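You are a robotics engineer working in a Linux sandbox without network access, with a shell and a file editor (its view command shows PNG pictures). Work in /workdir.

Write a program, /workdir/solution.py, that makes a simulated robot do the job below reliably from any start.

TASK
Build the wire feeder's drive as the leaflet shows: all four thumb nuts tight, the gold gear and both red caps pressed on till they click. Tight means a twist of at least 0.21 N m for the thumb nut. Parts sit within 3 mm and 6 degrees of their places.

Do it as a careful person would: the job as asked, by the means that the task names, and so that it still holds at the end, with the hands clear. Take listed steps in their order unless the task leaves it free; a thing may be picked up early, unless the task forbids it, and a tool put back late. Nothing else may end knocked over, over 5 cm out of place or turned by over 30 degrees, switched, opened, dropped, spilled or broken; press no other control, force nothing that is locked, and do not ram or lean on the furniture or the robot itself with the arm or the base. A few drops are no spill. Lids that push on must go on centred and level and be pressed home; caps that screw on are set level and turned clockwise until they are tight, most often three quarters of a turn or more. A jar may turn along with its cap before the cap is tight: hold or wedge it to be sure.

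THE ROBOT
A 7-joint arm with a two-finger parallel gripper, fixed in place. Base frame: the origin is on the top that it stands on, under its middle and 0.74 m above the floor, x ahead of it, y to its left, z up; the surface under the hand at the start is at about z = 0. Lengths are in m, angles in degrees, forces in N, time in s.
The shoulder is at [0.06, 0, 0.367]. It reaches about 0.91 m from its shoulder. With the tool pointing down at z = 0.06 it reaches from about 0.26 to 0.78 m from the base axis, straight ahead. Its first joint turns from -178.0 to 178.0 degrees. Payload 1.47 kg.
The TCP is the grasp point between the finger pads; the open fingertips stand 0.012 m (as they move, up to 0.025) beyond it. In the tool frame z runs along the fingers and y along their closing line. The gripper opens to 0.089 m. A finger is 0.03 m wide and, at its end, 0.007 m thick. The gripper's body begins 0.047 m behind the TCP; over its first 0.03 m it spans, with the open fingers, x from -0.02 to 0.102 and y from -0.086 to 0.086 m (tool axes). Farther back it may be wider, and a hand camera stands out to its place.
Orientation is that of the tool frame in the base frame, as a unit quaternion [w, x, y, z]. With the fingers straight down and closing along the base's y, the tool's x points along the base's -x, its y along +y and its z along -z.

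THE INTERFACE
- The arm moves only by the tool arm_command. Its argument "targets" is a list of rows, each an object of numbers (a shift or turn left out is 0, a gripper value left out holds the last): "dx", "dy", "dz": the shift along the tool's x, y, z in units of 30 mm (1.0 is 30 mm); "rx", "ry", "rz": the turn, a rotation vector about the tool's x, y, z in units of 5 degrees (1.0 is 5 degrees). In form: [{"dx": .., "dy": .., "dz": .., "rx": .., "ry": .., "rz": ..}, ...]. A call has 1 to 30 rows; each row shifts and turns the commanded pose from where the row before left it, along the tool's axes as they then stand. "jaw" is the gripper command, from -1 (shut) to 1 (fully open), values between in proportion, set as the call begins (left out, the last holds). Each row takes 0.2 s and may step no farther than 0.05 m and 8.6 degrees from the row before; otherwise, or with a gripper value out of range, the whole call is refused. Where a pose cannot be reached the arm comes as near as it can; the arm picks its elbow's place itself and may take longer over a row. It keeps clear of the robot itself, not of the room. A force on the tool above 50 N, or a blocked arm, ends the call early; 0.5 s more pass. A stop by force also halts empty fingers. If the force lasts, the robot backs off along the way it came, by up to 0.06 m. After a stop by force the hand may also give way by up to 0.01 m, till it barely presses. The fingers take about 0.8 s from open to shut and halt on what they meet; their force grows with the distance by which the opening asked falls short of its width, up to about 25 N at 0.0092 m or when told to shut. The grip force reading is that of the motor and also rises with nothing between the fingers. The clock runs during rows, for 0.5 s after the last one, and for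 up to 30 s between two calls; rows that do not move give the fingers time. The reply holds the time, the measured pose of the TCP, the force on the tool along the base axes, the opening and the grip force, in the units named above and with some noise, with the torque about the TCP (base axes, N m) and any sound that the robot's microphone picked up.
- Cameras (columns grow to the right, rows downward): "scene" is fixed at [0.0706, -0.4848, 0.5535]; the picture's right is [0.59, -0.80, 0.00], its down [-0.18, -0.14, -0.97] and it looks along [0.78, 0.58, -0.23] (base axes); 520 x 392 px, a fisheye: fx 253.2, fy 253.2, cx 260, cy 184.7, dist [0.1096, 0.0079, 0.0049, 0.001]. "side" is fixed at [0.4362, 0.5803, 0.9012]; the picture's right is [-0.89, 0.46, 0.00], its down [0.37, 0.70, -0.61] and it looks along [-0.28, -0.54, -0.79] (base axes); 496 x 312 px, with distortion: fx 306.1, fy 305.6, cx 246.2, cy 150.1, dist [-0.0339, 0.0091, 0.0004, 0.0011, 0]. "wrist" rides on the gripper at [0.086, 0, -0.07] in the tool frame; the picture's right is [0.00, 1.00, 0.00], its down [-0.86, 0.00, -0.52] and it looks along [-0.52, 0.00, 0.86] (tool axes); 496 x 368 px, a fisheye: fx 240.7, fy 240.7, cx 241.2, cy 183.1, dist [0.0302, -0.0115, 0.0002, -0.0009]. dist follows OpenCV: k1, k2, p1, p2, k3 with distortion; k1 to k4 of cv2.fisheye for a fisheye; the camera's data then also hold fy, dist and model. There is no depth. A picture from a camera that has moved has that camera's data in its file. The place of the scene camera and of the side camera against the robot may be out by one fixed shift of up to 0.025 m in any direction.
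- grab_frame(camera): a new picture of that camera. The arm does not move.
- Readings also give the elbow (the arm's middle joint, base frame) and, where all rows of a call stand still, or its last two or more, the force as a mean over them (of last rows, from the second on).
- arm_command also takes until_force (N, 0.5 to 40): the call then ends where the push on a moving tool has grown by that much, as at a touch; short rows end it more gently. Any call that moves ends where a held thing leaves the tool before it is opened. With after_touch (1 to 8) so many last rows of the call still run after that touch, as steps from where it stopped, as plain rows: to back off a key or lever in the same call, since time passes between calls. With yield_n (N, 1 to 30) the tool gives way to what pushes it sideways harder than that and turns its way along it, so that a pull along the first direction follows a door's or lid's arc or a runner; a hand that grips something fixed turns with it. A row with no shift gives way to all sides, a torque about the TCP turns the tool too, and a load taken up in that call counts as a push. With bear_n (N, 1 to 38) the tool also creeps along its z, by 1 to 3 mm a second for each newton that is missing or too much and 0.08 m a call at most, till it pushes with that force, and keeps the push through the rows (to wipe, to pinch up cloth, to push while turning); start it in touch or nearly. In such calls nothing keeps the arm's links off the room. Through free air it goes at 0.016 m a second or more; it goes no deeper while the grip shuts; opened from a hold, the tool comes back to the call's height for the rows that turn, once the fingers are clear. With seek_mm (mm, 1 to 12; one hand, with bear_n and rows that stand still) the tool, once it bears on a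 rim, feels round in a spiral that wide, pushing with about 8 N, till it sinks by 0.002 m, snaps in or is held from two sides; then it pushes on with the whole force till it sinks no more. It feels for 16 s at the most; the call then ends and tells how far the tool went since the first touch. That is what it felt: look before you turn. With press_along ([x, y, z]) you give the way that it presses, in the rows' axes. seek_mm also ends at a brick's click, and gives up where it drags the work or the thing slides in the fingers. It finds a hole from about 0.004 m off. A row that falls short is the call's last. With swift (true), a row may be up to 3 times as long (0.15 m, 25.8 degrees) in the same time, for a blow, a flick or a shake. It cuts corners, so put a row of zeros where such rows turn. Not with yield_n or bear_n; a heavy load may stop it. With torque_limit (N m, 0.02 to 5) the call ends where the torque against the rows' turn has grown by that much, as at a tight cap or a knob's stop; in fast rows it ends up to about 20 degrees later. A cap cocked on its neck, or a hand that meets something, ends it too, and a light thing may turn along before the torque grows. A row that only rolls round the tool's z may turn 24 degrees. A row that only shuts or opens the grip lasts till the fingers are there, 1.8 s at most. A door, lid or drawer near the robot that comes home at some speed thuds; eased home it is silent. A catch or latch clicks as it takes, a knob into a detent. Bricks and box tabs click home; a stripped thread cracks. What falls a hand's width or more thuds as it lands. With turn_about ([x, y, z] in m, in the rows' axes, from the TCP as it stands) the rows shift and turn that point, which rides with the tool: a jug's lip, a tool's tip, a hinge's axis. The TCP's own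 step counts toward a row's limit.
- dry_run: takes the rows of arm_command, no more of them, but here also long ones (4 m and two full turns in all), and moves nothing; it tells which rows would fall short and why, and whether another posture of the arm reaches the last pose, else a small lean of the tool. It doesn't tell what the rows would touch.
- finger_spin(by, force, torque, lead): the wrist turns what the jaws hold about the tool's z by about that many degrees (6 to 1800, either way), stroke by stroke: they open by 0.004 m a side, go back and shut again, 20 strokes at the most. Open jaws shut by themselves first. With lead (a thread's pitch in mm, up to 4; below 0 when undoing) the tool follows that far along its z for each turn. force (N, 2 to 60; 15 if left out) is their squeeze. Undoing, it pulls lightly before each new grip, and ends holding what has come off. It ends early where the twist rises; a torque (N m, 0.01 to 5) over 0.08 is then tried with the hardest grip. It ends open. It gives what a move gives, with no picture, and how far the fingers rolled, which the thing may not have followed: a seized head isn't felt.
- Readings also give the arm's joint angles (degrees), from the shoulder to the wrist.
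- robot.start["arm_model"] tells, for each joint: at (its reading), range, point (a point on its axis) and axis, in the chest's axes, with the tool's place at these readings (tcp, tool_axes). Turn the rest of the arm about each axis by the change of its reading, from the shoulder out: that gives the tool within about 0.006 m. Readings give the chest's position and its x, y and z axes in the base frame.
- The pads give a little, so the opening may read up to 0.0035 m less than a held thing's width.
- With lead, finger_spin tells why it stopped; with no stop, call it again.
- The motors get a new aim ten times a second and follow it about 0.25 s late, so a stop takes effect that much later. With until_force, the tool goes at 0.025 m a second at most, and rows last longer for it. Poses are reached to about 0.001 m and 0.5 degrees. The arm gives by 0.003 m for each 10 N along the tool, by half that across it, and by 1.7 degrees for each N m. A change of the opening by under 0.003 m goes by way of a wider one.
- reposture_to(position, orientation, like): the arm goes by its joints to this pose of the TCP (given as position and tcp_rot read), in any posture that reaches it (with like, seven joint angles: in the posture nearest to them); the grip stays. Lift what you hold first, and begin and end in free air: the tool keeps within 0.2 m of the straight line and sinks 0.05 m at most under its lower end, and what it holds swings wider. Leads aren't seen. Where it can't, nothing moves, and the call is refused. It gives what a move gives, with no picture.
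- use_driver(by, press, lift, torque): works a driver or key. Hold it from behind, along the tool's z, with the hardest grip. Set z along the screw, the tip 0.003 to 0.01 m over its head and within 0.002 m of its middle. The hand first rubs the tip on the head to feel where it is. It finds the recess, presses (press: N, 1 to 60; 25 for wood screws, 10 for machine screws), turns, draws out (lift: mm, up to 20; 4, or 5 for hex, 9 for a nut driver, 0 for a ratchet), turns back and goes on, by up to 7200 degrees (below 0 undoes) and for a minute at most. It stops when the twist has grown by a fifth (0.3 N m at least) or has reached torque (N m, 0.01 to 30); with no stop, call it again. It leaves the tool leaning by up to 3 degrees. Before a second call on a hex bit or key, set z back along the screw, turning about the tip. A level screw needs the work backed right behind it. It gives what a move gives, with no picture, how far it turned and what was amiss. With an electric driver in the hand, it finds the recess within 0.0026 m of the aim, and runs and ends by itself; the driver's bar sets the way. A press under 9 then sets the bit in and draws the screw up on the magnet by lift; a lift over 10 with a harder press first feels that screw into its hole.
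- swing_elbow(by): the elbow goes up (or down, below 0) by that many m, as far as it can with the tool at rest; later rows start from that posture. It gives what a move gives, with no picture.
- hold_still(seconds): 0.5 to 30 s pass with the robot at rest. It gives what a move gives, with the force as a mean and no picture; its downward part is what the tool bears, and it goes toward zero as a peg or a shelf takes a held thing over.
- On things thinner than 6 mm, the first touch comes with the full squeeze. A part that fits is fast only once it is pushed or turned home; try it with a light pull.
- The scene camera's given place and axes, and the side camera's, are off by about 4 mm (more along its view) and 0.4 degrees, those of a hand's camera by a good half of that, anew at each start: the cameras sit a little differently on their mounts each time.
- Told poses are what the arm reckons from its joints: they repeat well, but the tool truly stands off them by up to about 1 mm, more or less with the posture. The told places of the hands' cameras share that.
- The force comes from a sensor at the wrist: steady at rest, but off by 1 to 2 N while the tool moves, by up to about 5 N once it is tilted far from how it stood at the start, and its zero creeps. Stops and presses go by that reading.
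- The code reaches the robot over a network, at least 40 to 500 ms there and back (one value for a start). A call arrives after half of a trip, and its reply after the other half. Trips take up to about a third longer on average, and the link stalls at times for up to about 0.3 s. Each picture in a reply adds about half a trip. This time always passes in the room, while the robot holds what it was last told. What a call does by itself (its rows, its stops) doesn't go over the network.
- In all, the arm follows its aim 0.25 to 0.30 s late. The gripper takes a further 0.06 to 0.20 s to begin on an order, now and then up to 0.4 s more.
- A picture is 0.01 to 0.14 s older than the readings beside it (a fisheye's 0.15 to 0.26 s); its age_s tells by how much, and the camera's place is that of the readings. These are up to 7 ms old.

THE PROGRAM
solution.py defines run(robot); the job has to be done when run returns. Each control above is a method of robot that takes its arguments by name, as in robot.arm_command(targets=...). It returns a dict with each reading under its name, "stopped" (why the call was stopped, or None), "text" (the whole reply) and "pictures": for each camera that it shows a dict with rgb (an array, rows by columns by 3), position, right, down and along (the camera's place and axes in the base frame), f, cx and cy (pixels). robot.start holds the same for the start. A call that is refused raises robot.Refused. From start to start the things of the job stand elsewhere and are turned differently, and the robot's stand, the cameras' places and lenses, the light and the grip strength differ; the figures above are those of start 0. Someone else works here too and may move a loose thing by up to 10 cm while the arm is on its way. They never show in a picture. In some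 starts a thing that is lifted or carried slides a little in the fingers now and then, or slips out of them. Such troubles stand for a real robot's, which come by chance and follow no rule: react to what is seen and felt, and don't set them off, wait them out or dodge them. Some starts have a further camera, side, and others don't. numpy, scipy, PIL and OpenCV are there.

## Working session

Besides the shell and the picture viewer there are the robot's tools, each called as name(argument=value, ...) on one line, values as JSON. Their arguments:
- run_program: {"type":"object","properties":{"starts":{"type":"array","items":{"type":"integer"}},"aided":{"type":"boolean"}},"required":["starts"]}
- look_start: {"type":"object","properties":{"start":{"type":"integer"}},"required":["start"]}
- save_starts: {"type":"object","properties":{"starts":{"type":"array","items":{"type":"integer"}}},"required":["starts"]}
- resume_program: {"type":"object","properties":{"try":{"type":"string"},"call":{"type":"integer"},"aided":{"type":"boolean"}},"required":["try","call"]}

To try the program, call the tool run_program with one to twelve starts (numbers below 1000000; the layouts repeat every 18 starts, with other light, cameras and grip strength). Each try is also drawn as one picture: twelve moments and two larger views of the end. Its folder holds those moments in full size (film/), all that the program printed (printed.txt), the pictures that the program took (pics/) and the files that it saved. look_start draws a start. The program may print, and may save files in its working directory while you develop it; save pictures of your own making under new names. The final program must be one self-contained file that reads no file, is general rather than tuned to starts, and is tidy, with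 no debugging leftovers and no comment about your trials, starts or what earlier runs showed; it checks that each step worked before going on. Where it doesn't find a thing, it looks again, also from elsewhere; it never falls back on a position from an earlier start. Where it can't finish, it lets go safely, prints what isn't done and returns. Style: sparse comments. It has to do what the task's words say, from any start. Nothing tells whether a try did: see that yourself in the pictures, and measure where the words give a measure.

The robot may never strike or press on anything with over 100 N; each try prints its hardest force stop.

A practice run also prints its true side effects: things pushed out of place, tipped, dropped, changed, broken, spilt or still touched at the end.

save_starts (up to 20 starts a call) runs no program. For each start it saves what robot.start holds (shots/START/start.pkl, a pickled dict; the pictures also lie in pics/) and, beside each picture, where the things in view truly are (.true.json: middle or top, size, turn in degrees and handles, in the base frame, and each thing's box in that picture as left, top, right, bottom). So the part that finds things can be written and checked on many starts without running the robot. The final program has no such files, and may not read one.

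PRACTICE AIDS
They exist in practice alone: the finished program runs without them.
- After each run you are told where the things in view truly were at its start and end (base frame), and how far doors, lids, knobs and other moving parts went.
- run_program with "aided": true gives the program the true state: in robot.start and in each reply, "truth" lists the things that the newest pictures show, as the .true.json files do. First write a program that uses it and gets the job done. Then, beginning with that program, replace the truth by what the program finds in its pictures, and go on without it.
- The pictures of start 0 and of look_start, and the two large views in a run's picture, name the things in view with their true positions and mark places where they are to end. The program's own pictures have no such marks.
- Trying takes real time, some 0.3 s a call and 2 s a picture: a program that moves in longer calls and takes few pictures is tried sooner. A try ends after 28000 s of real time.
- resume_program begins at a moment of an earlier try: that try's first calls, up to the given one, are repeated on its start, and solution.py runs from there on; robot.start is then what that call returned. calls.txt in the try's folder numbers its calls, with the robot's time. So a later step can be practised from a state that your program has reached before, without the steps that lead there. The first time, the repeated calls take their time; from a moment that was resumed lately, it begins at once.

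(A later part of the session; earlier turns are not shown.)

run_program(starts=[72,75,76,79,80,81,86,89,77,84,87,73], aided=true)

```text
start 72: the program ran to its end; ended at 1064 s after 560 calls; force stops 0; side effects: none; picture: runs/025_start72/film.png
truly, at the start (base frame, m): inlet guide middle [0.357, -0.084, 0.02], turned -138.0 degrees; middle guide middle [0.067, 0.405, 0.02], turned -7.0 degrees; outlet guide middle [0.272, -0.227, 0.02], turned -57.0 degrees; roll gear middle [0.316, 0.267, 0.014], turned 176.0 degrees; grooved roll middle [0.326, 0.182, 0.006], turned 101.0 degrees; pressure arm middle [0.397, 0.245, 0.019], turned -121.0 degrees; pressure roll middle [0.386, 0.099, 0.006], turned 180.0 degrees; roll gear middle [0.297, -0.155, 0.014], turned 121.0 degrees; grooved roll middle [0.116, -0.352, 0.006], turned 38.0 degrees; pressure arm middle [0.173, 0.183, 0.019], turned -142.0 degrees; pressure roll middle [0.279, -0.326, 0.006], turned 127.0 degrees; drive gear middle [0.231, 0.327, 0.012], turned 43.0 degrees; roll cap middle [0.246, 0.405, 0.008], turned -13.0 degrees; thumb nut middle [0.334, 0.353, 0.009], turned 176.0 degrees; thumb nut middle [0.056, 0.298, 0.009], turned 131.0 degrees; roll cap middle [0.172, -0.365, 0.008], turned -9.0 degrees
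truly, at the end (base frame, m): inlet guide middle [0.258, 0.087, 0.058], turned -90.0 degrees; middle guide middle [0.258, 0.015, 0.058], turned 90.0 degrees; outlet guide middle [0.258, -0.057, 0.058], turned -89.0 degrees; roll gear middle [0.238, -0.019, 0.06], turned 112.0 degrees; grooved roll middle [0.239, 0.049, 0.068], turned 91.0 degrees; pressure arm middle [0.288, 0.075, 0.065], turned -112.0 degrees; pressure roll middle [0.386, 0.099, 0.006], turned 180.0 degrees; roll gear middle [0.238, 0.049, 0.06], turned 170.0 degrees; grooved roll middle [0.238, -0.019, 0.068], turned 106.0 degrees; pressure arm middle [0.289, -0.045, 0.065], turned 112.0 degrees; pressure roll middle [0.279, -0.326, 0.006], turned 127.0 degrees; drive gear middle [0.217, 0.015, 0.058], turned -4.0 degrees; roll cap middle [0.246, 0.405, 0.008], turned -13.0 degrees; thumb nut middle [0.238, -0.019, 0.085], turned -108.0 degrees; thumb nut middle [0.259, -0.109, 0.01], turned 134.0 degrees; roll cap middle [0.172, -0.365, 0.008], turned -9.0 degrees
Trying again: the middle guide slid in the fingers.
Trying again: the thumb nut didn't get tight.
Trying again: the thumb nut didn't take the thread.
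Trying again: the thumb nut didn't take the thread.
Setting it down failed: the thumb nut slipped out of the fingers.
Trying again: the thumb nut didn't take the thread.
Trying again: the thumb nut didn't take the thread.
Trying again: the thumb nut isn't where it was.
Trying again: the thumb nut didn't take the thread.
Trying again: the thumb nut didn't take the thread.
Trying again: the thumb nut didn't take the thread.
Trying again: the thumb nut didn't take the thread.
Not fitted: thumb nut, thumb nut, thumb nut, pressure roll, pressure roll, red cap, red cap.
OFF thumb nut [  0.9 -68.    2.5] 0 0
max err 68.0
sim 1064 s, real 1168 s, 560 calls

start 75: the program ran to its end; ended at 1172 s after 532 calls; force stops 0; side effects: none; picture: runs/025_start75/film.png
truly, at the start (base frame, m): inlet guide middle [0.349, 0.18, 0.02], turned 171.0 degrees; middle guide middle [0.394, 0.078, 0.02], turned 140.0 degrees; outlet guide middle [0.45, -0.01, 0.02], turned -50.0 degrees; roll gear middle [0.315, 0.232, 0.014], turned 22.0 degrees; grooved roll middle [0.374, 0.348, 0.006], turned 123.0 degrees; pressure arm middle [0.469, 0.162, 0.019], turned 139.0 degrees; pressure roll middle [0.465, 0.411, 0.006], turned 170.0 degrees; roll gear middle [0.209, -0.296, 0.014], turned 151.0 degrees; grooved roll middle [0.076, -0.3, 0.006], turned 144.0 degrees; pressure arm middle [-0.005, -0.203, 0.019], turned 34.0 degrees; pressure roll middle [0.169, -0.196, 0.006], turned 48.0 degrees; drive gear middle [0.506, 0.067, 0.012], turned -4.0 degrees; roll cap middle [0.431, -0.046, 0.008], turned 140.0 degrees; thumb nut middle [0.487, 0.332, 0.009], turned 28.0 degrees; thumb nut middle [0.545, 0.233, 0.009], turned 99.0 degrees; roll cap middle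 [0.353, -0.085, 0.008], turned -73.0 degrees
truly, at the end (base frame, m): inlet guide middle [0.315, 0.091, 0.058], turned -135.0 degrees; middle guide middle [0.262, 0.038, 0.059], turned 45.0 degrees; outlet guide middle [0.213, -0.011, 0.058], turned -135.0 degrees; roll gear middle [0.274, 0.078, 0.06], turned 18.0 degrees; grooved roll middle [0.274, 0.077, 0.068], turned 138.0 degrees; pressure arm middle [0.328, 0.061, 0.065], turned -156.0 degrees; pressure roll middle [0.465, 0.411, 0.006], turned 170.0 degrees; roll gear middle [0.226, 0.03, 0.06], turned -149.0 degrees; grooved roll middle [0.225, 0.03, 0.068], turned 179.0 degrees; pressure arm middle [0.243, -0.024, 0.065], turned 67.0 degrees; pressure roll middle [0.169, -0.196, 0.006], turned 48.0 degrees; drive gear middle [0.234, 0.07, 0.058], turned 12.0 degrees; roll cap middle [0.431, -0.046, 0.008], turned 140.0 degrees; thumb nut middle [0.487, 0.332, 0.009], turned 28.0 degrees; thumb nut middle [0.401, 0.201, 0.009], turned 104.0 degrees; roll cap middle [0.353, -0.085, 0.008], turned -73.0 degrees
Trying again: the thumb nut didn't get tight.
Trying again: the thumb nut isn't where it was.
Trying again: the thumb nut didn't take the thread.
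Trying again: the thumb nut didn't take the thread.
Trying again: the thumb nut didn't take the thread.
Trying again: the thumb nut didn't take the thread.
Trying again: the thumb nut didn't take the thread.
Trying again: the thumb nut didn't take the thread.
Trying again: the thumb nut didn't get tight.
Trying again: the thumb nut didn't take the thread.
Not fitted: thumb nut, thumb nut, thumb nut, thumb nut, pressure roll, pressure roll, red cap, red cap.
OFF middle guide [-2.8 -1.4  1.2] 0 10
max err 3.4
sim 1171 s, real 1221 s, 532 calls

start 76: the program ran to its end; ended at 1393 s after 632 calls; force stops 0; side effects: none; picture: runs/025_start76/film.png
truly, at the start (base frame, m): inlet guide middle [0.212, 0.253, 0.02], turned -104.0 degrees; middle guide middle [0.258, 0.582, 0.02], turned 152.0 degrees; outlet guide middle [0.284, -0.141, 0.02], turned -102.0 degrees; roll gear middle [0.367, 0.182, 0.014], turned 109.0 degrees; grooved roll middle [0.155, 0.465, 0.006], turned -9.0 degrees; pressure arm middle [0.135, 0.317, 0.019], turned -115.0 degrees; pressure roll middle [0.394, 0.253, 0.006], turned -100.0 degrees; roll gear middle [0.429, -0.01, 0.014], turned -133.0 degrees; grooved roll middle [0.166, -0.202, 0.006], turned -135.0 degrees; pressure arm middle [0.401, -0.101, 0.019], turned -157.0 degrees; pressure roll middle [0.408, -0.321, 0.006], turned 119.0 degrees; drive gear middle [0.083, 0.503, 0.012], turned -123.0 degrees; roll cap middle [0.34, 0.397, 0.008], turned -12.0 degrees; thumb nut middle [0.312, 0.454, 0.009], turned -132.0 degrees; thumb nut middle [0.403, 0.345, 0.009], turned -23.0 degrees; roll cap middle [0.088, -0.276, 0.008], turned 5.0 degrees
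truly, at the end (base frame, m): inlet guide middle [0.258, 0.187, 0.058], turned -90.0 degrees; middle guide middle [0.258, 0.115, 0.058], turned -90.0 degrees; outlet guide middle [0.258, 0.043, 0.058], turned -90.0 degrees; roll gear middle [0.238, 0.149, 0.06], turned 120.0 degrees; grooved roll middle [0.239, 0.08, 0.068], turned -16.0 degrees; pressure arm middle [0.288, 0.175, 0.065], turned -112.0 degrees; pressure roll middle [0.394, 0.253, 0.006], turned -100.0 degrees; roll gear middle [0.238, 0.081, 0.06], turned -111.0 degrees; grooved roll middle [0.238, 0.148, 0.068], turned -55.0 degrees; pressure arm middle [0.289, 0.055, 0.065], turned 112.0 degrees; pressure roll middle [0.408, -0.321, 0.006], turned 119.0 degrees; drive gear middle [0.217, 0.115, 0.058], turned -173.0 degrees; roll cap middle [0.34, 0.397, 0.008], turned -12.0 degrees; thumb nut middle [0.302, 0.322, 0.009], turned -140.0 degrees; thumb nut middle [0.238, 0.081, 0.083], turned 102.0 degrees; roll cap middle [0.088, -0.276, 0.008], turned 5.0 degrees
Trying again: the drive gear isn't where it was.
Trying again: the thumb nut didn't take the thread.
Trying again: the thumb nut didn't get tight.
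Trying again: the thumb nut didn't take the thread.
Trying again: the thumb nut didn't take the thread.
Trying again: the thumb nut didn't take the thread.
Trying again: the thumb nut didn't take the thread.
Setting it down failed: the thumb nut slipped out of the fingers.
Trying again: the thumb nut didn't take the thread.
Trying again: the thumb nut didn't take the thread.
Trying again: the thumb nut didn't take the thread.
Trying again: the thumb nut didn't take the thread.
Trying again: the thumb nut didn't take the thread.
Not fitted: thumb nut, thumb nut, pressure roll, pressure roll, red cap, red cap.
OFF thumb nut [ -0.3 -66.7   0.5] 0 0
max err 66.7
sim 1393 s, real 1520 s, 632 calls

start 79: the program ran to its end; ended at 1098 s after 490 calls; force stops 0; side effects: none; picture: runs/025_start79/film.png
truly, at the start (base frame, m): inlet guide middle [0.325, 0.399, 0.02], turned -41.0 degrees; middle guide middle [0.449, 0.284, 0.02], turned 10.0 degrees; outlet guide middle [0.297, -0.176, 0.02], turned -82.0 degrees; roll gear middle [0.179, 0.258, 0.014], turned 82.0 degrees; grooved roll middle [0.303, 0.519, 0.006], turned -92.0 degrees; pressure arm middle [0.416, 0.048, 0.019], turned -6.0 degrees; pressure roll middle [0.299, 0.329, 0.006], turned 153.0 degrees; roll gear middle [0.518, -0.28, 0.014], turned -74.0 degrees; grooved roll middle [0.38, -0.34, 0.006], turned -94.0 degrees; pressure arm middle [0.397, 0.13, 0.019], turned 116.0 degrees; pressure roll middle [0.314, -0.05, 0.006], turned 71.0 degrees; drive gear middle [0.31, 0.26, 0.012], turned -90.0 degrees; roll cap middle [0.071, 0.405, 0.008], turned 41.0 degrees; thumb nut middle [0.231, 0.475, 0.009], turned 177.0 degrees; thumb nut middle [0.161, 0.359, 0.009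], turned 143.0 degrees; roll cap middle [0.365, -0.288, 0.008], turned -27.0 degrees
truly, at the end (base frame, m): inlet guide middle [0.258, 0.187, 0.058], turned -90.0 degrees; middle guide middle [0.258, 0.115, 0.058], turned 90.0 degrees; outlet guide middle [0.258, 0.043, 0.058], turned -90.0 degrees; roll gear middle [0.238, 0.149, 0.06], turned 92.0 degrees; grooved roll middle [0.238, 0.149, 0.068], turned 178.0 degrees; pressure arm middle [0.288, 0.175, 0.065], turned -111.0 degrees; pressure roll middle [0.278, 0.08, 0.068], turned 142.0 degrees; roll gear middle [0.238, 0.081, 0.06], turned -65.0 degrees; grooved roll middle [0.238, 0.082, 0.068], turned 27.0 degrees; pressure arm middle [0.289, 0.055, 0.065], turned 112.0 degrees; pressure roll middle [0.278, 0.149, 0.068], turned 122.0 degrees; drive gear middle [0.217, 0.115, 0.058], turned -99.0 degrees; roll cap middle [0.278, 0.149, 0.082], turned -20.0 degrees; thumb nut middle [0.298, 0.031, 0.07], turned 161.0 degrees; thumb nut middle [0.238, 0.149, 0.083], turned 168.0 degrees; roll cap middle [0.278, 0.081, 0.082], turned 33.0 degrees
The drive is built.
OFF thumb nut [ 0.7 67.4  0.5] 0 0
OFF thumb nut [-59.2 -50.7  12.5] 0 0
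max err 78.9
sim 1097 s, real 1132 s, 490 calls

start 80: the program ran to its end; ended at 814 s after 530 calls; force stops 0; side effects: none; picture: runs/025_start80/film.png
truly, at the start (base frame, m): inlet guide middle [0.487, -0.083, 0.02], turned -38.0 degrees; middle guide middle [0.404, -0.083, 0.02], turned -25.0 degrees; outlet guide middle [0.01, -0.427, 0.02], turned -143.0 degrees; roll gear middle [0.514, 0.179, 0.014], turned 134.0 degrees; grooved roll middle [0.416, 0.235, 0.006], turned 15.0 degrees; pressure arm middle [0.398, 0.019, 0.019], turned 82.0 degrees; pressure roll middle [0.386, 0.123, 0.006], turned 33.0 degrees; roll gear middle [0.155, -0.254, 0.014], turned -163.0 degrees; grooved roll middle [0.158, -0.49, 0.006], turned -171.0 degrees; pressure arm middle [0.16, -0.173, 0.019], turned -51.0 degrees; pressure roll middle [0.289, -0.222, 0.006], turned 10.0 degrees; drive gear middle [0.418, -0.16, 0.012], turned 165.0 degrees; roll cap middle [0.195, 0.164, 0.008], turned 97.0 degrees; thumb nut middle [0.474, 0.115, 0.009], turned -85.0 degrees; thumb nut middle [0.533, 0.08, 0.009], turned -2.0 degrees; roll cap middle [0.272, -0.339, 0.008], turned 160.0 degrees
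truly, at the end (base frame, m): inlet guide middle [0.315, -0.05, 0.058], turned -135.0 degrees; middle guide middle [0.264, -0.102, 0.058], turned 45.0 degrees; outlet guide middle [0.213, -0.152, 0.058], turned -135.0 degrees; roll gear middle [0.225, -0.111, 0.06], turned 119.0 degrees; grooved roll middle [0.416, 0.235, 0.006], turned 15.0 degrees; pressure arm middle [0.328, -0.08, 0.065], turned -157.0 degrees; pressure roll middle [0.386, 0.123, 0.006], turned 33.0 degrees; roll gear middle [0.273, -0.063, 0.06], turned -108.0 degrees; grooved roll middle [0.158, -0.49, 0.006], turned -171.0 degrees; pressure arm middle [0.155, -0.145, 0.019], turned -64.0 degrees; pressure roll middle [0.289, -0.222, 0.006], turned 10.0 degrees; drive gear middle [0.234, -0.072, 0.058], turned 161.0 degrees; roll cap middle [0.195, 0.164, 0.008], turned 97.0 degrees; thumb nut middle [0.474, 0.115, 0.009], turned -85.0 degrees; thumb nut middle [0.533, 0.08, 0.009], turned -2.0 degrees; roll cap middle [0.272, -0.339, 0.008], turned 160.0 degrees
Trying again: the middle guide slid in the fingers.
Trying again: the fingers didn't get the pressure arm.
Trying again: the fingers didn't get the pressure arm.
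Trying again: the fingers didn't get the pressure arm.
Trying again: the fingers didn't get the pressure arm.
Trying again: the fingers didn't get the pressure arm.
Trying again: the fingers didn't get the pressure arm.
Trying again: the fingers didn't get the pressure arm.
Trying again: the fingers didn't get the pressure arm.
Trying again: the fingers didn't get the pressure arm.
Trying again: the fingers didn't get the pressure arm.
Trying again: the fingers didn't get the pressure arm.
Not fitted: pressure arm, grooved roll, grooved roll, thumb nut, thumb nut, thumb nut, thumb nut, pressure roll, pressure roll, red cap, red cap.
max err 1.0
sim 814 s, real 810 s, 530 calls

start 81: the program ran to its end; ended at 1677 s after 1000 calls; force stops 2, the hardest at 50 N; side effects: none; picture: runs/025_start81/film.png
truly, at the start (base frame, m): inlet guide middle [0.37, 0.004, 0.02], turned -50.0 degrees; middle guide middle [0.334, -0.029, 0.02], turned -117.0 degrees; outlet guide middle [0.104, -0.587, 0.02], turned 145.0 degrees; roll gear middle [0.442, -0.079, 0.014], turned -68.0 degrees; grooved roll middle [0.563, 0.18, 0.006], turned 41.0 degrees; pressure arm middle [0.262, 0.144, 0.019], turned -16.0 degrees; pressure roll middle [0.376, -0.236, 0.006], turned -145.0 degrees; roll gear middle [0.017, -0.429, 0.014], turned -50.0 degrees; grooved roll middle [0.079, -0.284, 0.006], turned 50.0 degrees; pressure arm middle [0.103, -0.371, 0.019], turned 43.0 degrees; pressure roll middle [0.322, -0.285, 0.006], turned -146.0 degrees; drive gear middle [0.503, 0.085, 0.012], turned 124.0 degrees; roll cap middle [0.358, -0.168, 0.008], turned 97.0 degrees; thumb nut middle [0.558, 0.059, 0.009], turned -46.0 degrees; thumb nut middle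 [0.387, 0.066, 0.009], turned -73.0 degrees; roll cap middle [-0.128, -0.492, 0.008], turned -122.0 degrees
truly, at the end (base frame, m): inlet guide middle [0.279, -0.086, 0.058], turned -135.0 degrees; middle guide middle [0.228, -0.136, 0.058], turned -134.0 degrees; outlet guide middle [0.178, -0.187, 0.058], turned -135.0 degrees; roll gear middle [0.238, -0.098, 0.06], turned -87.0 degrees; grooved roll middle [0.191, -0.146, 0.068], turned -7.0 degrees; pressure arm middle [0.208, -0.2, 0.065], turned 66.0 degrees; pressure roll middle [0.376, -0.236, 0.006], turned -145.0 degrees; roll gear middle [0.191, -0.146, 0.06], turned 7.0 degrees; grooved roll middle [0.237, -0.098, 0.068], turned 61.0 degrees; pressure arm middle [0.292, -0.115, 0.065], turned -157.0 degrees; pressure roll middle [0.322, -0.285, 0.006], turned -146.0 degrees; drive gear middle [0.199, -0.107, 0.058], turned 80.0 degrees; roll cap middle [0.358, -0.168, 0.008], turned 97.0 degrees; thumb nut middle [0.316, -0.105, 0.07], turned 37.0 degrees; thumb nut middle [0.19, -0.146, 0.083], turned -34.0 degrees; roll cap middle [-0.128, -0.492, 0.008], turned -122.0 degrees
Trying again: the pressure arm slipped out of the fingers.
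Trying again: the fingers didn't get the grooved roll.
Trying again: the thumb nut didn't get tight.
Trying again: no thumb nut was found.
Trying again: no thumb nut was found.
Trying again: no thumb nut was found.
Trying again: no thumb nut was found.
Trying again: no thumb nut was found.
Trying again: no thumb nut was found.
Trying again: no thumb nut was found.
Trying again: no thumb nut was found.
Trying again: no thumb nut was found.
Not fitted: thumb nut, pressure roll, pressure roll, red cap, red cap.
OFF thumb nut [-47.3 -48.2   0.5] 0 0
max err 67.5
sim 1677 s, real 1548 s, 1000 calls

start 86: the program ran to its end; ended at 1148 s after 499 calls; force stops 0; side effects: none; picture: runs/025_start86/film.png
truly, at the start (base frame, m): inlet guide middle [0.429, 0.0, 0.02], turned 103.0 degrees; middle guide middle [0.503, 0.024, 0.02], turned -20.0 degrees; outlet guide middle [0.205, -0.282, 0.02], turned 88.0 degrees; roll gear middle [0.381, 0.044, 0.014], turned -137.0 degrees; grooved roll middle [0.496, 0.133, 0.006], turned -153.0 degrees; pressure arm middle [0.534, 0.233, 0.019], turned 125.0 degrees; pressure roll middle [0.188, 0.143, 0.006], turned -54.0 degrees; roll gear middle [0.079, -0.358, 0.014], turned -130.0 degrees; grooved roll middle [0.257, -0.464, 0.006], turned 138.0 degrees; pressure arm middle [0.398, -0.113, 0.019], turned 105.0 degrees; pressure roll middle [-0.011, -0.291, 0.006], turned 144.0 degrees; drive gear middle [0.338, -0.301, 0.012], turned -133.0 degrees; roll cap middle [0.393, -0.241, 0.008], turned 22.0 degrees; thumb nut middle [0.472, -0.094, 0.009], turned -76.0 degrees; thumb nut middle [0.472, 0.067, 0.009], turned -54.0 degrees; roll cap middle [0.036, -0.452, 0.008], turned -21.0 degrees
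truly, at the end (base frame, m): inlet guide middle [0.315, -0.05, 0.058], turned -134.0 degrees; middle guide middle [0.264, -0.101, 0.058], turned 45.0 degrees; outlet guide middle [0.213, -0.152, 0.058], turned -136.0 degrees; roll gear middle [0.273, -0.063, 0.06], turned -169.0 degrees; grooved roll middle [0.274, -0.063, 0.068], turned -108.0 degrees; pressure arm middle [0.243, -0.165, 0.065], turned 67.0 degrees; pressure roll middle [0.188, 0.143, 0.006], turned -54.0 degrees; roll gear middle [0.225, -0.111, 0.06], turned -73.0 degrees; grooved roll middle [0.225, -0.111, 0.068], turned 163.0 degrees; pressure arm middle [0.327, -0.08, 0.065], turned -157.0 degrees; pressure roll middle [-0.011, -0.291, 0.006], turned 144.0 degrees; drive gear middle [0.234, -0.072, 0.058], turned -58.0 degrees; roll cap middle [0.393, -0.241, 0.008], turned 22.0 degrees; thumb nut middle [0.274, -0.063, 0.085], turned 22.0 degrees; thumb nut middle [0.472, 0.067, 0.009], turned -54.0 degrees; roll cap middle [0.036, -0.452, 0.008], turned -21.0 degrees
Trying again: the pressure arm can't be gripped where it lies.
Trying again: the pressure arm can't be gripped where it lies.
Trying again: the thumb nut didn't get tight.
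Trying again: the thumb nut didn't take the thread.
Trying again: the thumb nut didn't take the thread.
Trying again: the thumb nut didn't take the thread.
Trying again: the thumb nut didn't take the thread.
Trying again: the thumb nut didn't take the thread.
Trying again: the thumb nut didn't take the thread.
Trying again: the thumb nut didn't take the thread.
Trying again: the thumb nut didn't take the thread.
Trying again: the thumb nut didn't take the thread.
Not fitted: thumb nut, thumb nut, thumb nut, thumb nut, pressure roll, pressure roll, red cap, red cap.
max err 1.3
sim 1147 s, real 1148 s, 499 calls

start 89: the program ran to its end; ended at 999 s after 517 calls; force stops 0; side effects: none; picture: runs/025_start89/film.png
truly, at the start (base frame, m): inlet guide middle [0.449, 0.186, 0.02], turned -86.0 degrees; middle guide middle [0.441, 0.139, 0.02], turned -61.0 degrees; outlet guide middle [0.405, 0.089, 0.02], turned -97.0 degrees; roll gear middle [0.086, 0.374, 0.014], turned 103.0 degrees; grooved roll middle [0.127, 0.265, 0.006], turned 128.0 degrees; pressure arm middle [0.427, 0.301, 0.019], turned -135.0 degrees; pressure roll middle [0.362, 0.168, 0.006], turned -1.0 degrees; roll gear middle [0.231, -0.13, 0.014], turned -113.0 degrees; grooved roll middle [0.302, -0.344, 0.006], turned 4.0 degrees; pressure arm middle [0.284, -0.25, 0.019], turned 25.0 degrees; pressure roll middle [0.43, -0.201, 0.006], turned 156.0 degrees; drive gear middle [0.117, 0.474, 0.012], turned 87.0 degrees; roll cap middle [0.26, 0.3, 0.008], turned -137.0 degrees; thumb nut middle [0.25, 0.491, 0.009], turned -18.0 degrees; thumb nut middle [0.105, 0.53, 0.009], turned 58.0 degrees; roll cap middle [0.413, -0.295, 0.008], turned -36.0 degrees
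truly, at the end (base frame, m): inlet guide middle [0.258, 0.187, 0.058], turned -90.0 degrees; middle guide middle [0.258, 0.115, 0.058], turned -89.0 degrees; outlet guide middle [0.258, 0.043, 0.058], turned -90.0 degrees; roll gear middle [0.238, 0.081, 0.06], turned 73.0 degrees; grooved roll middle [0.238, 0.149, 0.068], turned 71.0 degrees; pressure arm middle [0.288, 0.175, 0.065], turned -111.0 degrees; pressure roll middle [0.362, 0.168, 0.006], turned -1.0 degrees; roll gear middle [0.238, 0.149, 0.06], turned -30.0 degrees; grooved roll middle [0.238, 0.082, 0.068], turned 125.0 degrees; pressure arm middle [0.288, 0.055, 0.065], turned 112.0 degrees; pressure roll middle [0.43, -0.201, 0.006], turned 156.0 degrees; drive gear middle [0.217, 0.115, 0.058], turned 87.0 degrees; roll cap middle [0.26, 0.3, 0.008], turned -137.0 degrees; thumb nut middle [0.25, 0.491, 0.009], turned -18.0 degrees; thumb nut middle [0.105, 0.53, 0.009], turned 58.0 degrees; roll cap middle [0.413, -0.295, 0.008], turned -36.0 degrees
Trying again: the fingers didn't get the drive gear.
Trying again: the thumb nut didn't get tight.
Trying again: the thumb nut didn't take the thread.
Trying again: the thumb nut didn't take the thread.
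Trying again: the thumb nut didn't take the thread.
Trying again: the thumb nut didn't take the thread.
Trying again: the thumb nut didn't take the thread.
Trying again: the thumb nut didn't take the thread.
Trying again: the thumb nut didn't take the thread.
Trying again: the thumb nut didn't take the thread.
Trying again: the thumb nut didn't take the thread.
Not fitted: thumb nut, thumb nut, thumb nut, thumb nut, pressure roll, pressure roll, red cap, red cap.
max err 1.7
sim 999 s, real 1146 s, 517 calls

start 77: the program ran to its end; ended at 955 s after 440 calls; force stops 0; side effects: none; picture: runs/025_start77/film.png
truly, at the start (base frame, m): inlet guide middle [-0.013, 0.65, 0.02], turned 115.0 degrees; middle guide middle [0.363, 0.505, 0.02], turned -160.0 degrees; outlet guide middle [0.364, 0.31, 0.02], turned 59.0 degrees; roll gear middle [0.093, 0.458, 0.014], turned 91.0 degrees; grooved roll middle [0.205, 0.668, 0.006], turned 66.0 degrees; pressure arm middle [0.403, 0.674, 0.019], turned -1.0 degrees; pressure roll middle [0.201, 0.741, 0.006], turned -97.0 degrees; roll gear middle [0.203, 0.094, 0.014], turned 46.0 degrees; grooved roll middle [0.243, -0.029, 0.006], turned 57.0 degrees; pressure arm middle [0.237, 0.252, 0.019], turned -122.0 degrees; pressure roll middle [0.34, 0.189, 0.006], turned -84.0 degrees; drive gear middle [0.422, 0.322, 0.012], turned 48.0 degrees; roll cap middle [0.177, 0.562, 0.008], turned -8.0 degrees; thumb nut middle [0.368, 0.559, 0.009], turned -85.0 degrees; thumb nut middle [0.315, 0.755, 0.009], turned 32.0 degrees; roll cap middle [0.475, 0.137, 0.008], turned -113.0 degrees
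truly, at the end (base frame, m): inlet guide middle [0.258, 0.487, 0.058], turned -90.0 degrees; middle guide middle [0.258, 0.415, 0.058], turned -90.0 degrees; outlet guide middle [0.258, 0.343, 0.058], turned -90.0 degrees; roll gear middle [0.238, 0.449, 0.06], turned 71.0 degrees; grooved roll middle [0.238, 0.449, 0.068], turned 166.0 degrees; pressure arm middle [0.289, 0.355, 0.065], turned 112.0 degrees; pressure roll middle [0.278, 0.381, 0.068], turned -174.0 degrees; roll gear middle [0.238, 0.381, 0.06], turned 97.0 degrees; grooved roll middle [0.238, 0.381, 0.068], turned 56.0 degrees; pressure arm middle [0.288, 0.475, 0.065], turned -112.0 degrees; pressure roll middle [0.278, 0.45, 0.068], turned -74.0 degrees; drive gear middle [0.217, 0.415, 0.058], turned 78.0 degrees; roll cap middle [0.278, 0.449, 0.082], turned -18.0 degrees; thumb nut middle [0.238, 0.449, 0.083], turned 99.0 degrees; thumb nut middle [0.298, 0.499, 0.07], turned 167.0 degrees; roll cap middle [0.278, 0.381, 0.082], turned -43.0 degrees
Trying again: the grooved roll slipped out of the fingers.
Trying again: the pressure roll slipped out of the fingers.
The drive is built.
OFF thumb nut [-0.4 68.   0.5] 0 0
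OFF thumb nut [-9.4 24.  -5.5] 0 0
OFF pressure roll [-0.4 -0.   0. ] 0 180
max err 68.0
sim 955 s, real 1017 s, 440 calls

start 84: the program ran to its end; ended at 828 s after 382 calls; force stops 0; side effects: none; picture: runs/025_start84/film.png
truly, at the start (base frame, m): inlet guide middle [0.082, 0.75, 0.02], turned -108.0 degrees; middle guide middle [0.352, 0.399, 0.02], turned 5.0 degrees; outlet guide middle [0.269, 0.057, 0.02], turned 143.0 degrees; roll gear middle [0.161, 0.498, 0.014], turned -94.0 degrees; grooved roll middle [0.116, 0.427, 0.006], turned 54.0 degrees; pressure arm middle [0.406, 0.506, 0.019], turned 4.0 degrees; pressure roll middle [0.167, 0.651, 0.006], turned 133.0 degrees; roll gear middle [0.379, -0.045, 0.014], turned -21.0 degrees; grooved roll middle [0.224, -0.131, 0.006], turned 158.0 degrees; pressure arm middle [0.447, 0.256, 0.019], turned -97.0 degrees; pressure roll middle [0.463, 0.039, 0.006], turned -121.0 degrees; drive gear middle [0.291, 0.171, 0.012], turned 169.0 degrees; roll cap middle [0.249, 0.637, 0.008], turned -9.0 degrees; thumb nut middle [0.306, 0.462, 0.009], turned -84.0 degrees; thumb nut middle [0.267, 0.56, 0.009], turned -81.0 degrees; roll cap middle [0.453, -0.076, 0.008], turned 74.0 degrees
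truly, at the end (base frame, m): inlet guide middle [0.258, 0.387, 0.058], turned -90.0 degrees; middle guide middle [0.258, 0.315, 0.058], turned 90.0 degrees; outlet guide middle [0.258, 0.243, 0.058], turned -90.0 degrees; roll gear middle [0.238, 0.349, 0.06], turned -115.0 degrees; grooved roll middle [0.237, 0.348, 0.068], turned 124.0 degrees; pressure arm middle [0.288, 0.255, 0.065], turned 112.0 degrees; pressure roll middle [0.278, 0.281, 0.068], turned 53.0 degrees; roll gear middle [0.238, 0.281, 0.06], turned 49.0 degrees; grooved roll middle [0.238, 0.282, 0.068], turned -111.0 degrees; pressure arm middle [0.289, 0.375, 0.065], turned -112.0 degrees; pressure roll middle [0.278, 0.349, 0.068], turned -103.0 degrees; drive gear middle [0.217, 0.315, 0.058], turned 149.0 degrees; roll cap middle [0.278, 0.349, 0.082], turned -9.0 degrees; thumb nut middle [0.238, 0.349, 0.083], turned 105.0 degrees; thumb nut middle [0.298, 0.399, 0.07], turned 83.0 degrees; roll cap middle [0.278, 0.281, 0.082], turned 123.0 degrees
The drive is built.
OFF thumb nut [ 0.9 68.2  0.5] 0 0
OFF thumb nut [-9.2 24.1 -5.5] 0 0
max err 68.2
sim 828 s, real 874 s, 382 calls

start 87: the program ran to its end; ended at 1159 s after 523 calls; force stops 0; side effects: none; picture: runs/025_start87/film.png
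truly, at the start (base frame, m): inlet guide middle [0.105, 0.338, 0.02], turned -89.0 degrees; middle guide middle [0.184, 0.107, 0.02], turned 39.0 degrees; outlet guide middle [0.478, 0.363, 0.02], turned -39.0 degrees; roll gear middle [0.057, 0.273, 0.014], turned -149.0 degrees; grooved roll middle [0.358, 0.105, 0.006], turned -127.0 degrees; pressure arm middle [0.161, 0.215, 0.019], turned 119.0 degrees; pressure roll middle [0.286, 0.421, 0.006], turned -87.0 degrees; roll gear middle [0.409, 0.43, 0.014], turned 35.0 degrees; grooved roll middle [0.69, 0.241, 0.006], turned 21.0 degrees; pressure arm middle [0.715, 0.414, 0.019], turned -44.0 degrees; pressure roll middle [0.645, 0.316, 0.006], turned 120.0 degrees; drive gear middle [0.211, 0.314, 0.012], turned 92.0 degrees; roll cap middle [0.234, 0.365, 0.008], turned -124.0 degrees; thumb nut middle [0.263, 0.14, 0.009], turned -173.0 degrees; thumb nut middle [0.232, 0.242, 0.009], turned 27.0 degrees; roll cap middle [0.635, 0.374, 0.008], turned 100.0 degrees
truly, at the end (base frame, m): inlet guide middle [0.313, 0.258, 0.058], turned 0.0 degrees; middle guide middle [0.385, 0.257, 0.058], turned 180.0 degrees; outlet guide middle [0.457, 0.258, 0.058], turned -1.0 degrees; roll gear middle [0.419, 0.238, 0.06], turned 151.0 degrees; grooved roll middle [0.351, 0.238, 0.068], turned -87.0 degrees; pressure arm middle [0.445, 0.288, 0.065], turned -158.0 degrees; pressure roll middle [0.351, 0.278, 0.068], turned -8.0 degrees; roll gear middle [0.351, 0.238, 0.06], turned 35.0 degrees; grooved roll middle [0.418, 0.238, 0.068], turned 121.0 degrees; pressure arm middle [0.325, 0.288, 0.065], turned -22.0 degrees; pressure roll middle [0.419, 0.278, 0.068], turned -180.0 degrees; drive gear middle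 [0.385, 0.216, 0.058], turned 62.0 degrees; roll cap middle [0.351, 0.277, 0.082], turned -135.0 degrees; thumb nut middle [0.419, 0.238, 0.083], turned -122.0 degrees; thumb nut middle [0.351, 0.238, 0.083], turned -143.0 degrees; roll cap middle [0.419, 0.278, 0.082], turned 120.0 degrees
Trying again: the fingers didn't get the pressure arm.
Trying again: the fingers didn't get the pressure arm.
Trying again: the fingers didn't get the pressure arm.
Trying again: the pressure arm slipped out of the fingers.
The drive is built.
OFF thumb nut [ 50.7 -60.   12.5] 0 0
OFF thumb nut [-49.3 -60.   12.5] 0 0
max err 79.6
sim 1158 s, real 1067 s, 523 calls

start 73: the program ran to its end; ended at 998 s after 484 calls; force stops 2, the hardest at 54 N; side effects: none; picture: runs/025_start73/film.png
truly, at the start (base frame, m): inlet guide middle [0.675, 0.201, 0.02], turned 166.0 degrees; middle guide middle [0.315, 0.106, 0.02], turned -71.0 degrees; outlet guide middle [0.259, -0.256, 0.02], turned -153.0 degrees; roll gear middle [0.451, -0.009, 0.014], turned -15.0 degrees; grooved roll middle [0.53, 0.055, 0.006], turned 174.0 degrees; pressure arm middle [0.419, 0.322, 0.019], turned 172.0 degrees; pressure roll middle [0.489, 0.186, 0.006], turned 121.0 degrees; roll gear middle [0.248, -0.418, 0.014], turned 46.0 degrees; grooved roll middle [0.07, -0.323, 0.006], turned 143.0 degrees; pressure arm middle [0.245, 0.112, 0.019], turned 22.0 degrees; pressure roll middle [0.146, -0.279, 0.006], turned -11.0 degrees; drive gear middle [0.416, 0.061, 0.012], turned 121.0 degrees; roll cap middle [0.24, 0.212, 0.008], turned 47.0 degrees; thumb nut middle [0.591, 0.002, 0.009], turned -166.0 degrees; thumb nut middle [0.6, 0.163, 0.009], turned 17.0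 degrees; roll cap middle [0.265, -0.317, 0.008], turned 47.0 degrees
truly, at the end (base frame, m): inlet guide middle [0.35, -0.015, 0.058], turned -135.0 degrees; middle guide middle [0.299, -0.066, 0.058], turned -135.0 degrees; outlet guide middle [0.248, -0.117, 0.058], turned -135.0 degrees; roll gear middle [0.309, -0.028, 0.06], turned -31.0 degrees; grooved roll middle [0.308, -0.028, 0.068], turned 89.0 degrees; pressure arm middle [0.279, -0.13, 0.065], turned 66.0 degrees; pressure roll middle [0.29, -0.105, 0.068], turned 60.0 degrees; roll gear middle [0.261, -0.076, 0.06], turned 95.0 degrees; grooved roll middle [0.261, -0.076, 0.068], turned -101.0 degrees; pressure arm middle [0.363, -0.045, 0.065], turned -157.0 degrees; pressure roll middle [0.338, -0.056, 0.068], turned -1.0 degrees; drive gear middle [0.27, -0.037, 0.058], turned 96.0 degrees; roll cap middle [0.29, -0.104, 0.082], turned -28.0 degrees; thumb nut middle [0.309, -0.028, 0.083], turned -106.0 degrees; thumb nut middle [0.387, -0.035, 0.07], turned 136.0 degrees; roll cap middle [0.337, -0.056, 0.082], turned 101.0 degrees
Trying again: the thumb nut didn't take the thread.
The drive is built.
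OFF thumb nut [47.3 48.7  0.5] 0 0
OFF thumb nut [10.1 24.5 -5.5] 0 0
max err 67.9
sim 998 s, real 1050 s, 484 calls
```

```bash
cd /workdir; cat > dev/n.sh <<'E'
#!/bin/sh
# n.sh run pattern before after [nth]: log round the nth match
n=$(grep -v "^         \| found \| pic \|REFUSED" runs/$1/out.txt | grep -n "$2" | sed -n "${5:-1}p" | cut -d: -f1)
grep -v "^         \| found \| pic \|REFUSED" runs/$1/out.txt | sed -n "$((n-$3)),$((n+$4))p" | sed "s/the force on the tool changed by as much a/touch/; s/  */ /g; s/, /,/g; s/'jaw': /j/; s/'torque_limit': /T/; s/ arm / /" | cut -c1-175
E
chmod +x dev/n.sh; dev/n.sh 025_start89 "didn't get tight" 54 -36;  dev/n.sh 025_start89 "didn't get tight" 4 0
```

```text
 422.9 #257 10 rz-130 {j-1.0} [237. 149.3 130.3] F [-0.1,0.1,-0.2] Tz -0.01 gap 28.0/28.3 [106,20,-78,151,-140,-31,-38] 
 424.5 #258 4 rz-0 {'until_force': 5} [236.4 148.6 115.2] F [0.5,-0.3,0.1] Tz -0.01 gap 28.0/28.3 [99,20,-72,152,-136,-28,-42] row 3: touch 
 424.5 touch at 13.2
 431.9 #259 3 rz0 {'bear_n': 10,'seek_mm': 3} [237.7 149.1 109. ] F [-0.1,-0.1,-0.1] Tz 0.01 gap 27.5/28.1 [96,22,-69,152,-135,-28,-43] row 3: it sank and bears again,or is he
 436.0 #260 15 rz240 {T0.12,j-1.0} [238.1 149. 107.7] F [0.1,-1.2,0.0] Tz -0.02 gap 27.5/27.7 [110,62,-86,158,-98,-62,164] 
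 436.9 #261 1 rz-0 {'until_force': 3} [238.1 148.9 107.7] F [-0.1,-0.2,0.0] Tz -0.01 gap 27.5/27.8 [110,62,-86,158,-98,-62,164] row 1: touch 
 440.9 #262 16 rz-280 {j-0.21} [238. 150. 111.9] F [-0.7,-0.2,0.2] Tz 0.01 gap 34.8/0.1 [86,16,-55,149,-149,-25,-67] 
 442.6 #263 4 rz0 {T0.1,j-0.48} [237.9 149.5 111.9] F [-0.4,0.0,0.3] Tz 0.0 gap 28.5/16.3 [86,16,-55,149,-149,-25,-67] 
 444.2 #264 4 rz0 {j-0.21} [237.9 149.5 111.8] F [-0.3,0.0,0.2] Tz 0.0 gap 34.5/0.0 [86,16,-55,149,-149,-25,-67] 
 445.8 #265 4 rz0 {T0.1,j-0.48} [237.9 149.5 111.8] F [-0.6,-0.1,0.1] Tz 0.0 gap 28.5/16.1 [86,16,-55,149,-149,-25,-67] 
 447.4 #266 4 rz0 {j-0.21} [237.9 149.5 111.8] F [-0.2,-0.3,0.0] Tz 0.0 gap 34.5/0.0 [86,16,-55,149,-149,-25,-67] 
 449.2 #267 4 rz0 {T0.1,j-0.48} [237.9 149.5 111.8] F [-0.4,-0.3,0.0] Tz 0.0 gap 28.5/16.2 [86,16,-55,149,-149,-25,-67] 
 450.8 #268 4 rz0 {j-0.21} [237.9 149.3 111.7] F [-0.2,-0.3,-0.1] Tz 0.0 gap 34.5/0.0 [86,16,-55,149,-149,-25,-67] 
 452.6 #269 4 rz0 {T0.1,j-0.48} [237.9 149.3 111.7] F [-0.4,-0.2,0.0] Tz -0.03 gap 28.5/15.8 [86,16,-55,149,-149,-25,-67] 
 454.5 #270 4 rz0 {j-0.21} [237.9 149.3 111.6] F [-0.3,-0.3,-0.1] Tz 0.0 gap 34.5/0.0 [86,16,-55,149,-149,-25,-67] 
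 456.3 #271 4 rz0 {T0.1,j-0.48} [237.9 149.3 111.6] F [-0.4,-0.1,0.1] Tz 0.0 gap 28.5/16.3 [86,16,-55,149,-149,-25,-67] 
 457.9 #272 4 rz0 {j-0.21} [237.9 149.3 111.6] F [-0.1,-0.3,-0.1] Tz -0.01 gap 34.5/0.1 [86,16,-55,149,-149,-25,-67] 
 459.7 #273 4 rz0 {T0.1,j-0.48} [237.9 149.3 111.6] F [-0.4,-0.1,0.2] Tz -0.01 gap 28.5/16.1 [86,16,-55,149,-149,-25,-67] 
 461.3 #274 4 rz0 {j-0.21} [237.9 149.3 111.6] F [-0.2,-0.1,0.0] Tz -0.01 gap 34.5/0.1 [86,16,-55,149,-149,-25,-67] 
 516.6 #306 4 rz0 {j-0.21} [237.8 149.3 112.1] F [-0.4,-0.3,-0.2] Tz 0.0 gap 34.5/0.0 [86,16,-55,149,-149,-25,-66] 
 518.2 #307 4 rz0 {T0.1,j-0.48} [237.9 149.3 112.9] F [-0.4,-0.4,-0.1] Tz 0.0 gap 28.5/16.5 [87,16,-56,149,-150,-25,-66] 
 519.9 #308 4 rz0 {j-0.21} [238. 149.1 112.1] F [-0.4,-0.1,-0.1] Tz 0.0 gap 34.5/0.0 [86,16,-55,149,-149,-25,-66] 
 521.7 #309 4 rz0 {T0.1,j-0.48} [237.9 149.1 113.1] F [-0.9,-0.6,3.9] Tz -0.01 gap 28.5/16.3 [87,16,-56,149,-150,-25,-66] 
 521.7 TROUBLE the thumb nut didn't get tight
```

```bash
cd /workdir && dev/n.sh 025_start76 "take the thread" 8 2; echo; dev/n.sh 025_start73 "take the thread" 8 1; echo; dev/n.sh 025_start73 "passed its limit" 3 2;  dev/n.sh 025_start73 "passed its limit" 3 2 2; echo;  dev/n.sh 025_start81 "passed its limit" 3 2;  dev/n.sh 025_start81 "passed its limit" 3 2 2
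```

```text
 416.0 #239 21 rz-120 [238.3 147.9 130.6] F [-0.3,0.0,0.0] Tz 0.01 gap 28.0/27.5 [112,39,-90,155,-117,-45,69] 
 417.1 load [-1. 0.]
 417.1 goal [237.3 148.6 103.2] plate shift [-1.27,-0.3,0.63]
 419.8 #242 8 rz-80 {j-1.0} [238.4 148.1 129.9] F [-0.2,0.3,-0.4] Tz 0.02 gap 28.0/28.2 [105,20,-78,151,-140,-31,11] 
 421.8 #243 4 rz-0 {'until_force': 5} [236.5 148. 108.8] F [0.8,0.3,-2.4] Tz -0.02 gap 28.0/27.7 [96,21,-70,152,-134,-28,5] row 4: touch 
 421.8 touch at 5.6
 425.1 #244 13 rz190 {T0.12,j-1.0} [236.6 148.3 108.5] F [-0.4,0.7,0.0] Tz 0.0 gap 27.7/27.9 [110,56,-86,159,-101,-57,166] 
 426.1 #245 1 rz-0 {'until_force': 3} [236.3 148.1 114.1] F [-0.2,0.3,-0.3] Tz 0.0 gap 27.7/27.6 [111,56,-88,159,-102,-58,166] 
 426.1 TROUBLE the thumb nut didn't take the thread
 427.3 #246 2 rz0 {'until_force': 15} [236.2 147.9 128.5] F [-0.2,0.2,-0.2] Tz 0.0 gap 27.7/28.1 [113,56,-92,158,-105,-59,168] 
 430.9 #247 14 rz-88 [261. 320.8 54.1] F [0.0,0.5,-0.2] Tz 0.01 gap 27.7/27.4 [102,59,-62,122,-106,-52,116] 

 762.6 load [-1.2 -0. ]
 762.6 goal [ 269.2 -155.4 90.1] plate shift [-0.1,-0.54,0.23]
 766.0 #377 13 rz-200 {j-1.0} [ 267.4 -153.6 117.1] F [-0.3,-0.1,-0.3] Tz 0.01 gap 28.2/27.8 [26,-25,-77,168,-56,30,-164] 
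 767.6 #378 4 rz-0 {'until_force': 5} [ 268.8 -154.7 102.1] F [-0.1,1.5,0.0] Tz 0.02 gap 28.2/28.1 [36,-23,-89,166,-60,26,-161] row 3: touch 
 767.6 touch at 12.0
 774.2 #379 3 rz0 {'bear_n': 10,'seek_mm': 3} [ 270.9 -154.6 87.1] F [-1.9,0.4,3.5] Tz 0.02 gap 27.2/27.4 [50,-19,-103,165,-58,21,-162] row 3: the force on the tool passed its
 776.0 #380 20 rz360 {T0.12,j-1.0} [ 270.8 -154.6 87. ] F [-0.2,-0.3,-0.3] Tz 0.02 gap 27.2/27.9 [50,-20,-103,165,-59,22,-153] row 6: the force on the tool passed its limit at
 776.7 #381 1 rz0 {'until_force': 3} [ 270.9 -154.8 91.7] F [-0.4,-0.3,-0.3] Tz 0.01 gap 27.2/28.4 [46,-20,-98,165,-58,23,-155] 
 776.7 TROUBLE the thumb nut didn't take the thread
 777.9 #382 2 rz0 {'until_force': 15} [ 270.8 -154.5 106.2] F [-0.3,-0.5,-0.5] Tz 0.02 gap 27.2/27.9 [34,-24,-87,166,-56,28,-156] 

 766.0 #377 13 rz-200 {j-1.0} [ 267.4 -153.6 117.1] F [-0.3,-0.1,-0.3] Tz 0.01 gap 28.2/27.8 [26,-25,-77,168,-56,30,-164] 
 767.6 #378 4 rz-0 {'until_force': 5} [ 268.8 -154.7 102.1] F [-0.1,1.5,0.0] Tz 0.02 gap 28.2/28.1 [36,-23,-89,166,-60,26,-161] row 3: touch 
 767.6 touch at 12.0
 774.2 #379 3 rz0 {'bear_n': 10,'seek_mm': 3} [ 270.9 -154.6 87.1] F [-1.9,0.4,3.5] Tz 0.02 gap 27.2/27.4 [50,-19,-103,165,-58,21,-162] row 3: the force on the tool passed its
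 776.0 #380 20 rz360 {T0.12,j-1.0} [ 270.8 -154.6 87. ] F [-0.2,-0.3,-0.3] Tz 0.02 gap 27.2/27.9 [50,-20,-103,165,-59,22,-153] row 6: the force on the tool passed its limit at
 776.7 #381 1 rz0 {'until_force': 3} [ 270.9 -154.8 91.7] F [-0.4,-0.3,-0.3] Tz 0.01 gap 27.2/28.4 [46,-20,-98,165,-58,23,-155] 
 767.6 #378 4 rz-0 {'until_force': 5} [ 268.8 -154.7 102.1] F [-0.1,1.5,0.0] Tz 0.02 gap 28.2/28.1 [36,-23,-89,166,-60,26,-161] row 3: touch 
 767.6 touch at 12.0
 774.2 #379 3 rz0 {'bear_n': 10,'seek_mm': 3} [ 270.9 -154.6 87.1] F [-1.9,0.4,3.5] Tz 0.02 gap 27.2/27.4 [50,-19,-103,165,-58,21,-162] row 3: the force on the tool passed its
 776.0 #380 20 rz360 {T0.12,j-1.0} [ 270.8 -154.6 87. ] F [-0.2,-0.3,-0.3] Tz 0.02 gap 27.2/27.9 [50,-20,-103,165,-59,22,-153] row 6: the force on the tool passed its limit at
 776.7 #381 1 rz0 {'until_force': 3} [ 270.9 -154.8 91.7] F [-0.4,-0.3,-0.3] Tz 0.01 gap 27.2/28.4 [46,-20,-98,165,-58,23,-155] 
 776.7 TROUBLE the thumb nut didn't take the thread

 707.8 #341 13 rz-200 {j-1.0} [ 196.9 -223.7 117.3] F [0.0,-0.8,0.0] Tz 0.0 gap 27.9/28.1 [5,-24,-78,167,-54,30,-166] 
 709.5 #342 4 rz-0 {'until_force': 5} [ 196.3 -223.2 102. ] F [0.4,-0.1,-0.2] Tz 0.0 gap 27.9/27.7 [15,-22,-89,166,-58,26,-164] row 3: touch 
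 709.5 touch at 11.7
 713.2 #343 3 rz0 {'bear_n': 10,'seek_mm': 3} [ 199. -224.1 86.8] F [0.3,-0.1,1.0] Tz -0.01 gap 27.3/27.5 [30,-18,-104,165,-59,20,-162] row 3: the force on the tool passed its
 715.2 #344 20 rz360 {T0.12,j-1.0} [ 198.5 -224.9 86.8] F [-0.8,-0.7,0.0] Tz 0.02 gap 27.3/28.0 [31,-17,-105,165,-57,20,-145] row 7: the force on the tool passed its limit at 
 716.0 #345 1 rz0 {'until_force': 3} [ 198.5 -224.9 86.8] F [0.0,-1.0,-2.1] Tz 0.01 gap 27.3/27.1 [31,-17,-105,165,-57,20,-145] row 1: touch 
 709.5 #342 4 rz-0 {'until_force': 5} [ 196.3 -223.2 102. ] F [0.4,-0.1,-0.2] Tz 0.0 gap 27.9/27.7 [15,-22,-89,166,-58,26,-164] row 3: touch 
 709.5 touch at 11.7
 713.2 #343 3 rz0 {'bear_n': 10,'seek_mm': 3} [ 199. -224.1 86.8] F [0.3,-0.1,1.0] Tz -0.01 gap 27.3/27.5 [30,-18,-104,165,-59,20,-162] row 3: the force on the tool passed its
 715.2 #344 20 rz360 {T0.12,j-1.0} [ 198.5 -224.9 86.8] F [-0.8,-0.7,0.0] Tz 0.02 gap 27.3/28.0 [31,-17,-105,165,-57,20,-145] row 7: the force on the tool passed its limit at 
 716.0 #345 1 rz0 {'until_force': 3} [ 198.5 -224.9 86.8] F [0.0,-1.0,-2.1] Tz 0.01 gap 27.3/27.1 [31,-17,-105,165,-57,20,-145] row 1: touch 
 718.1 #346 5 rz-20 {j-0.21} [ 198.3 -224.7 94.9] F [0.3,0.0,-0.1] Tz 0.0 gap 35.2/0.0 [22,-22,-96,165,-61,25,-163] 
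```

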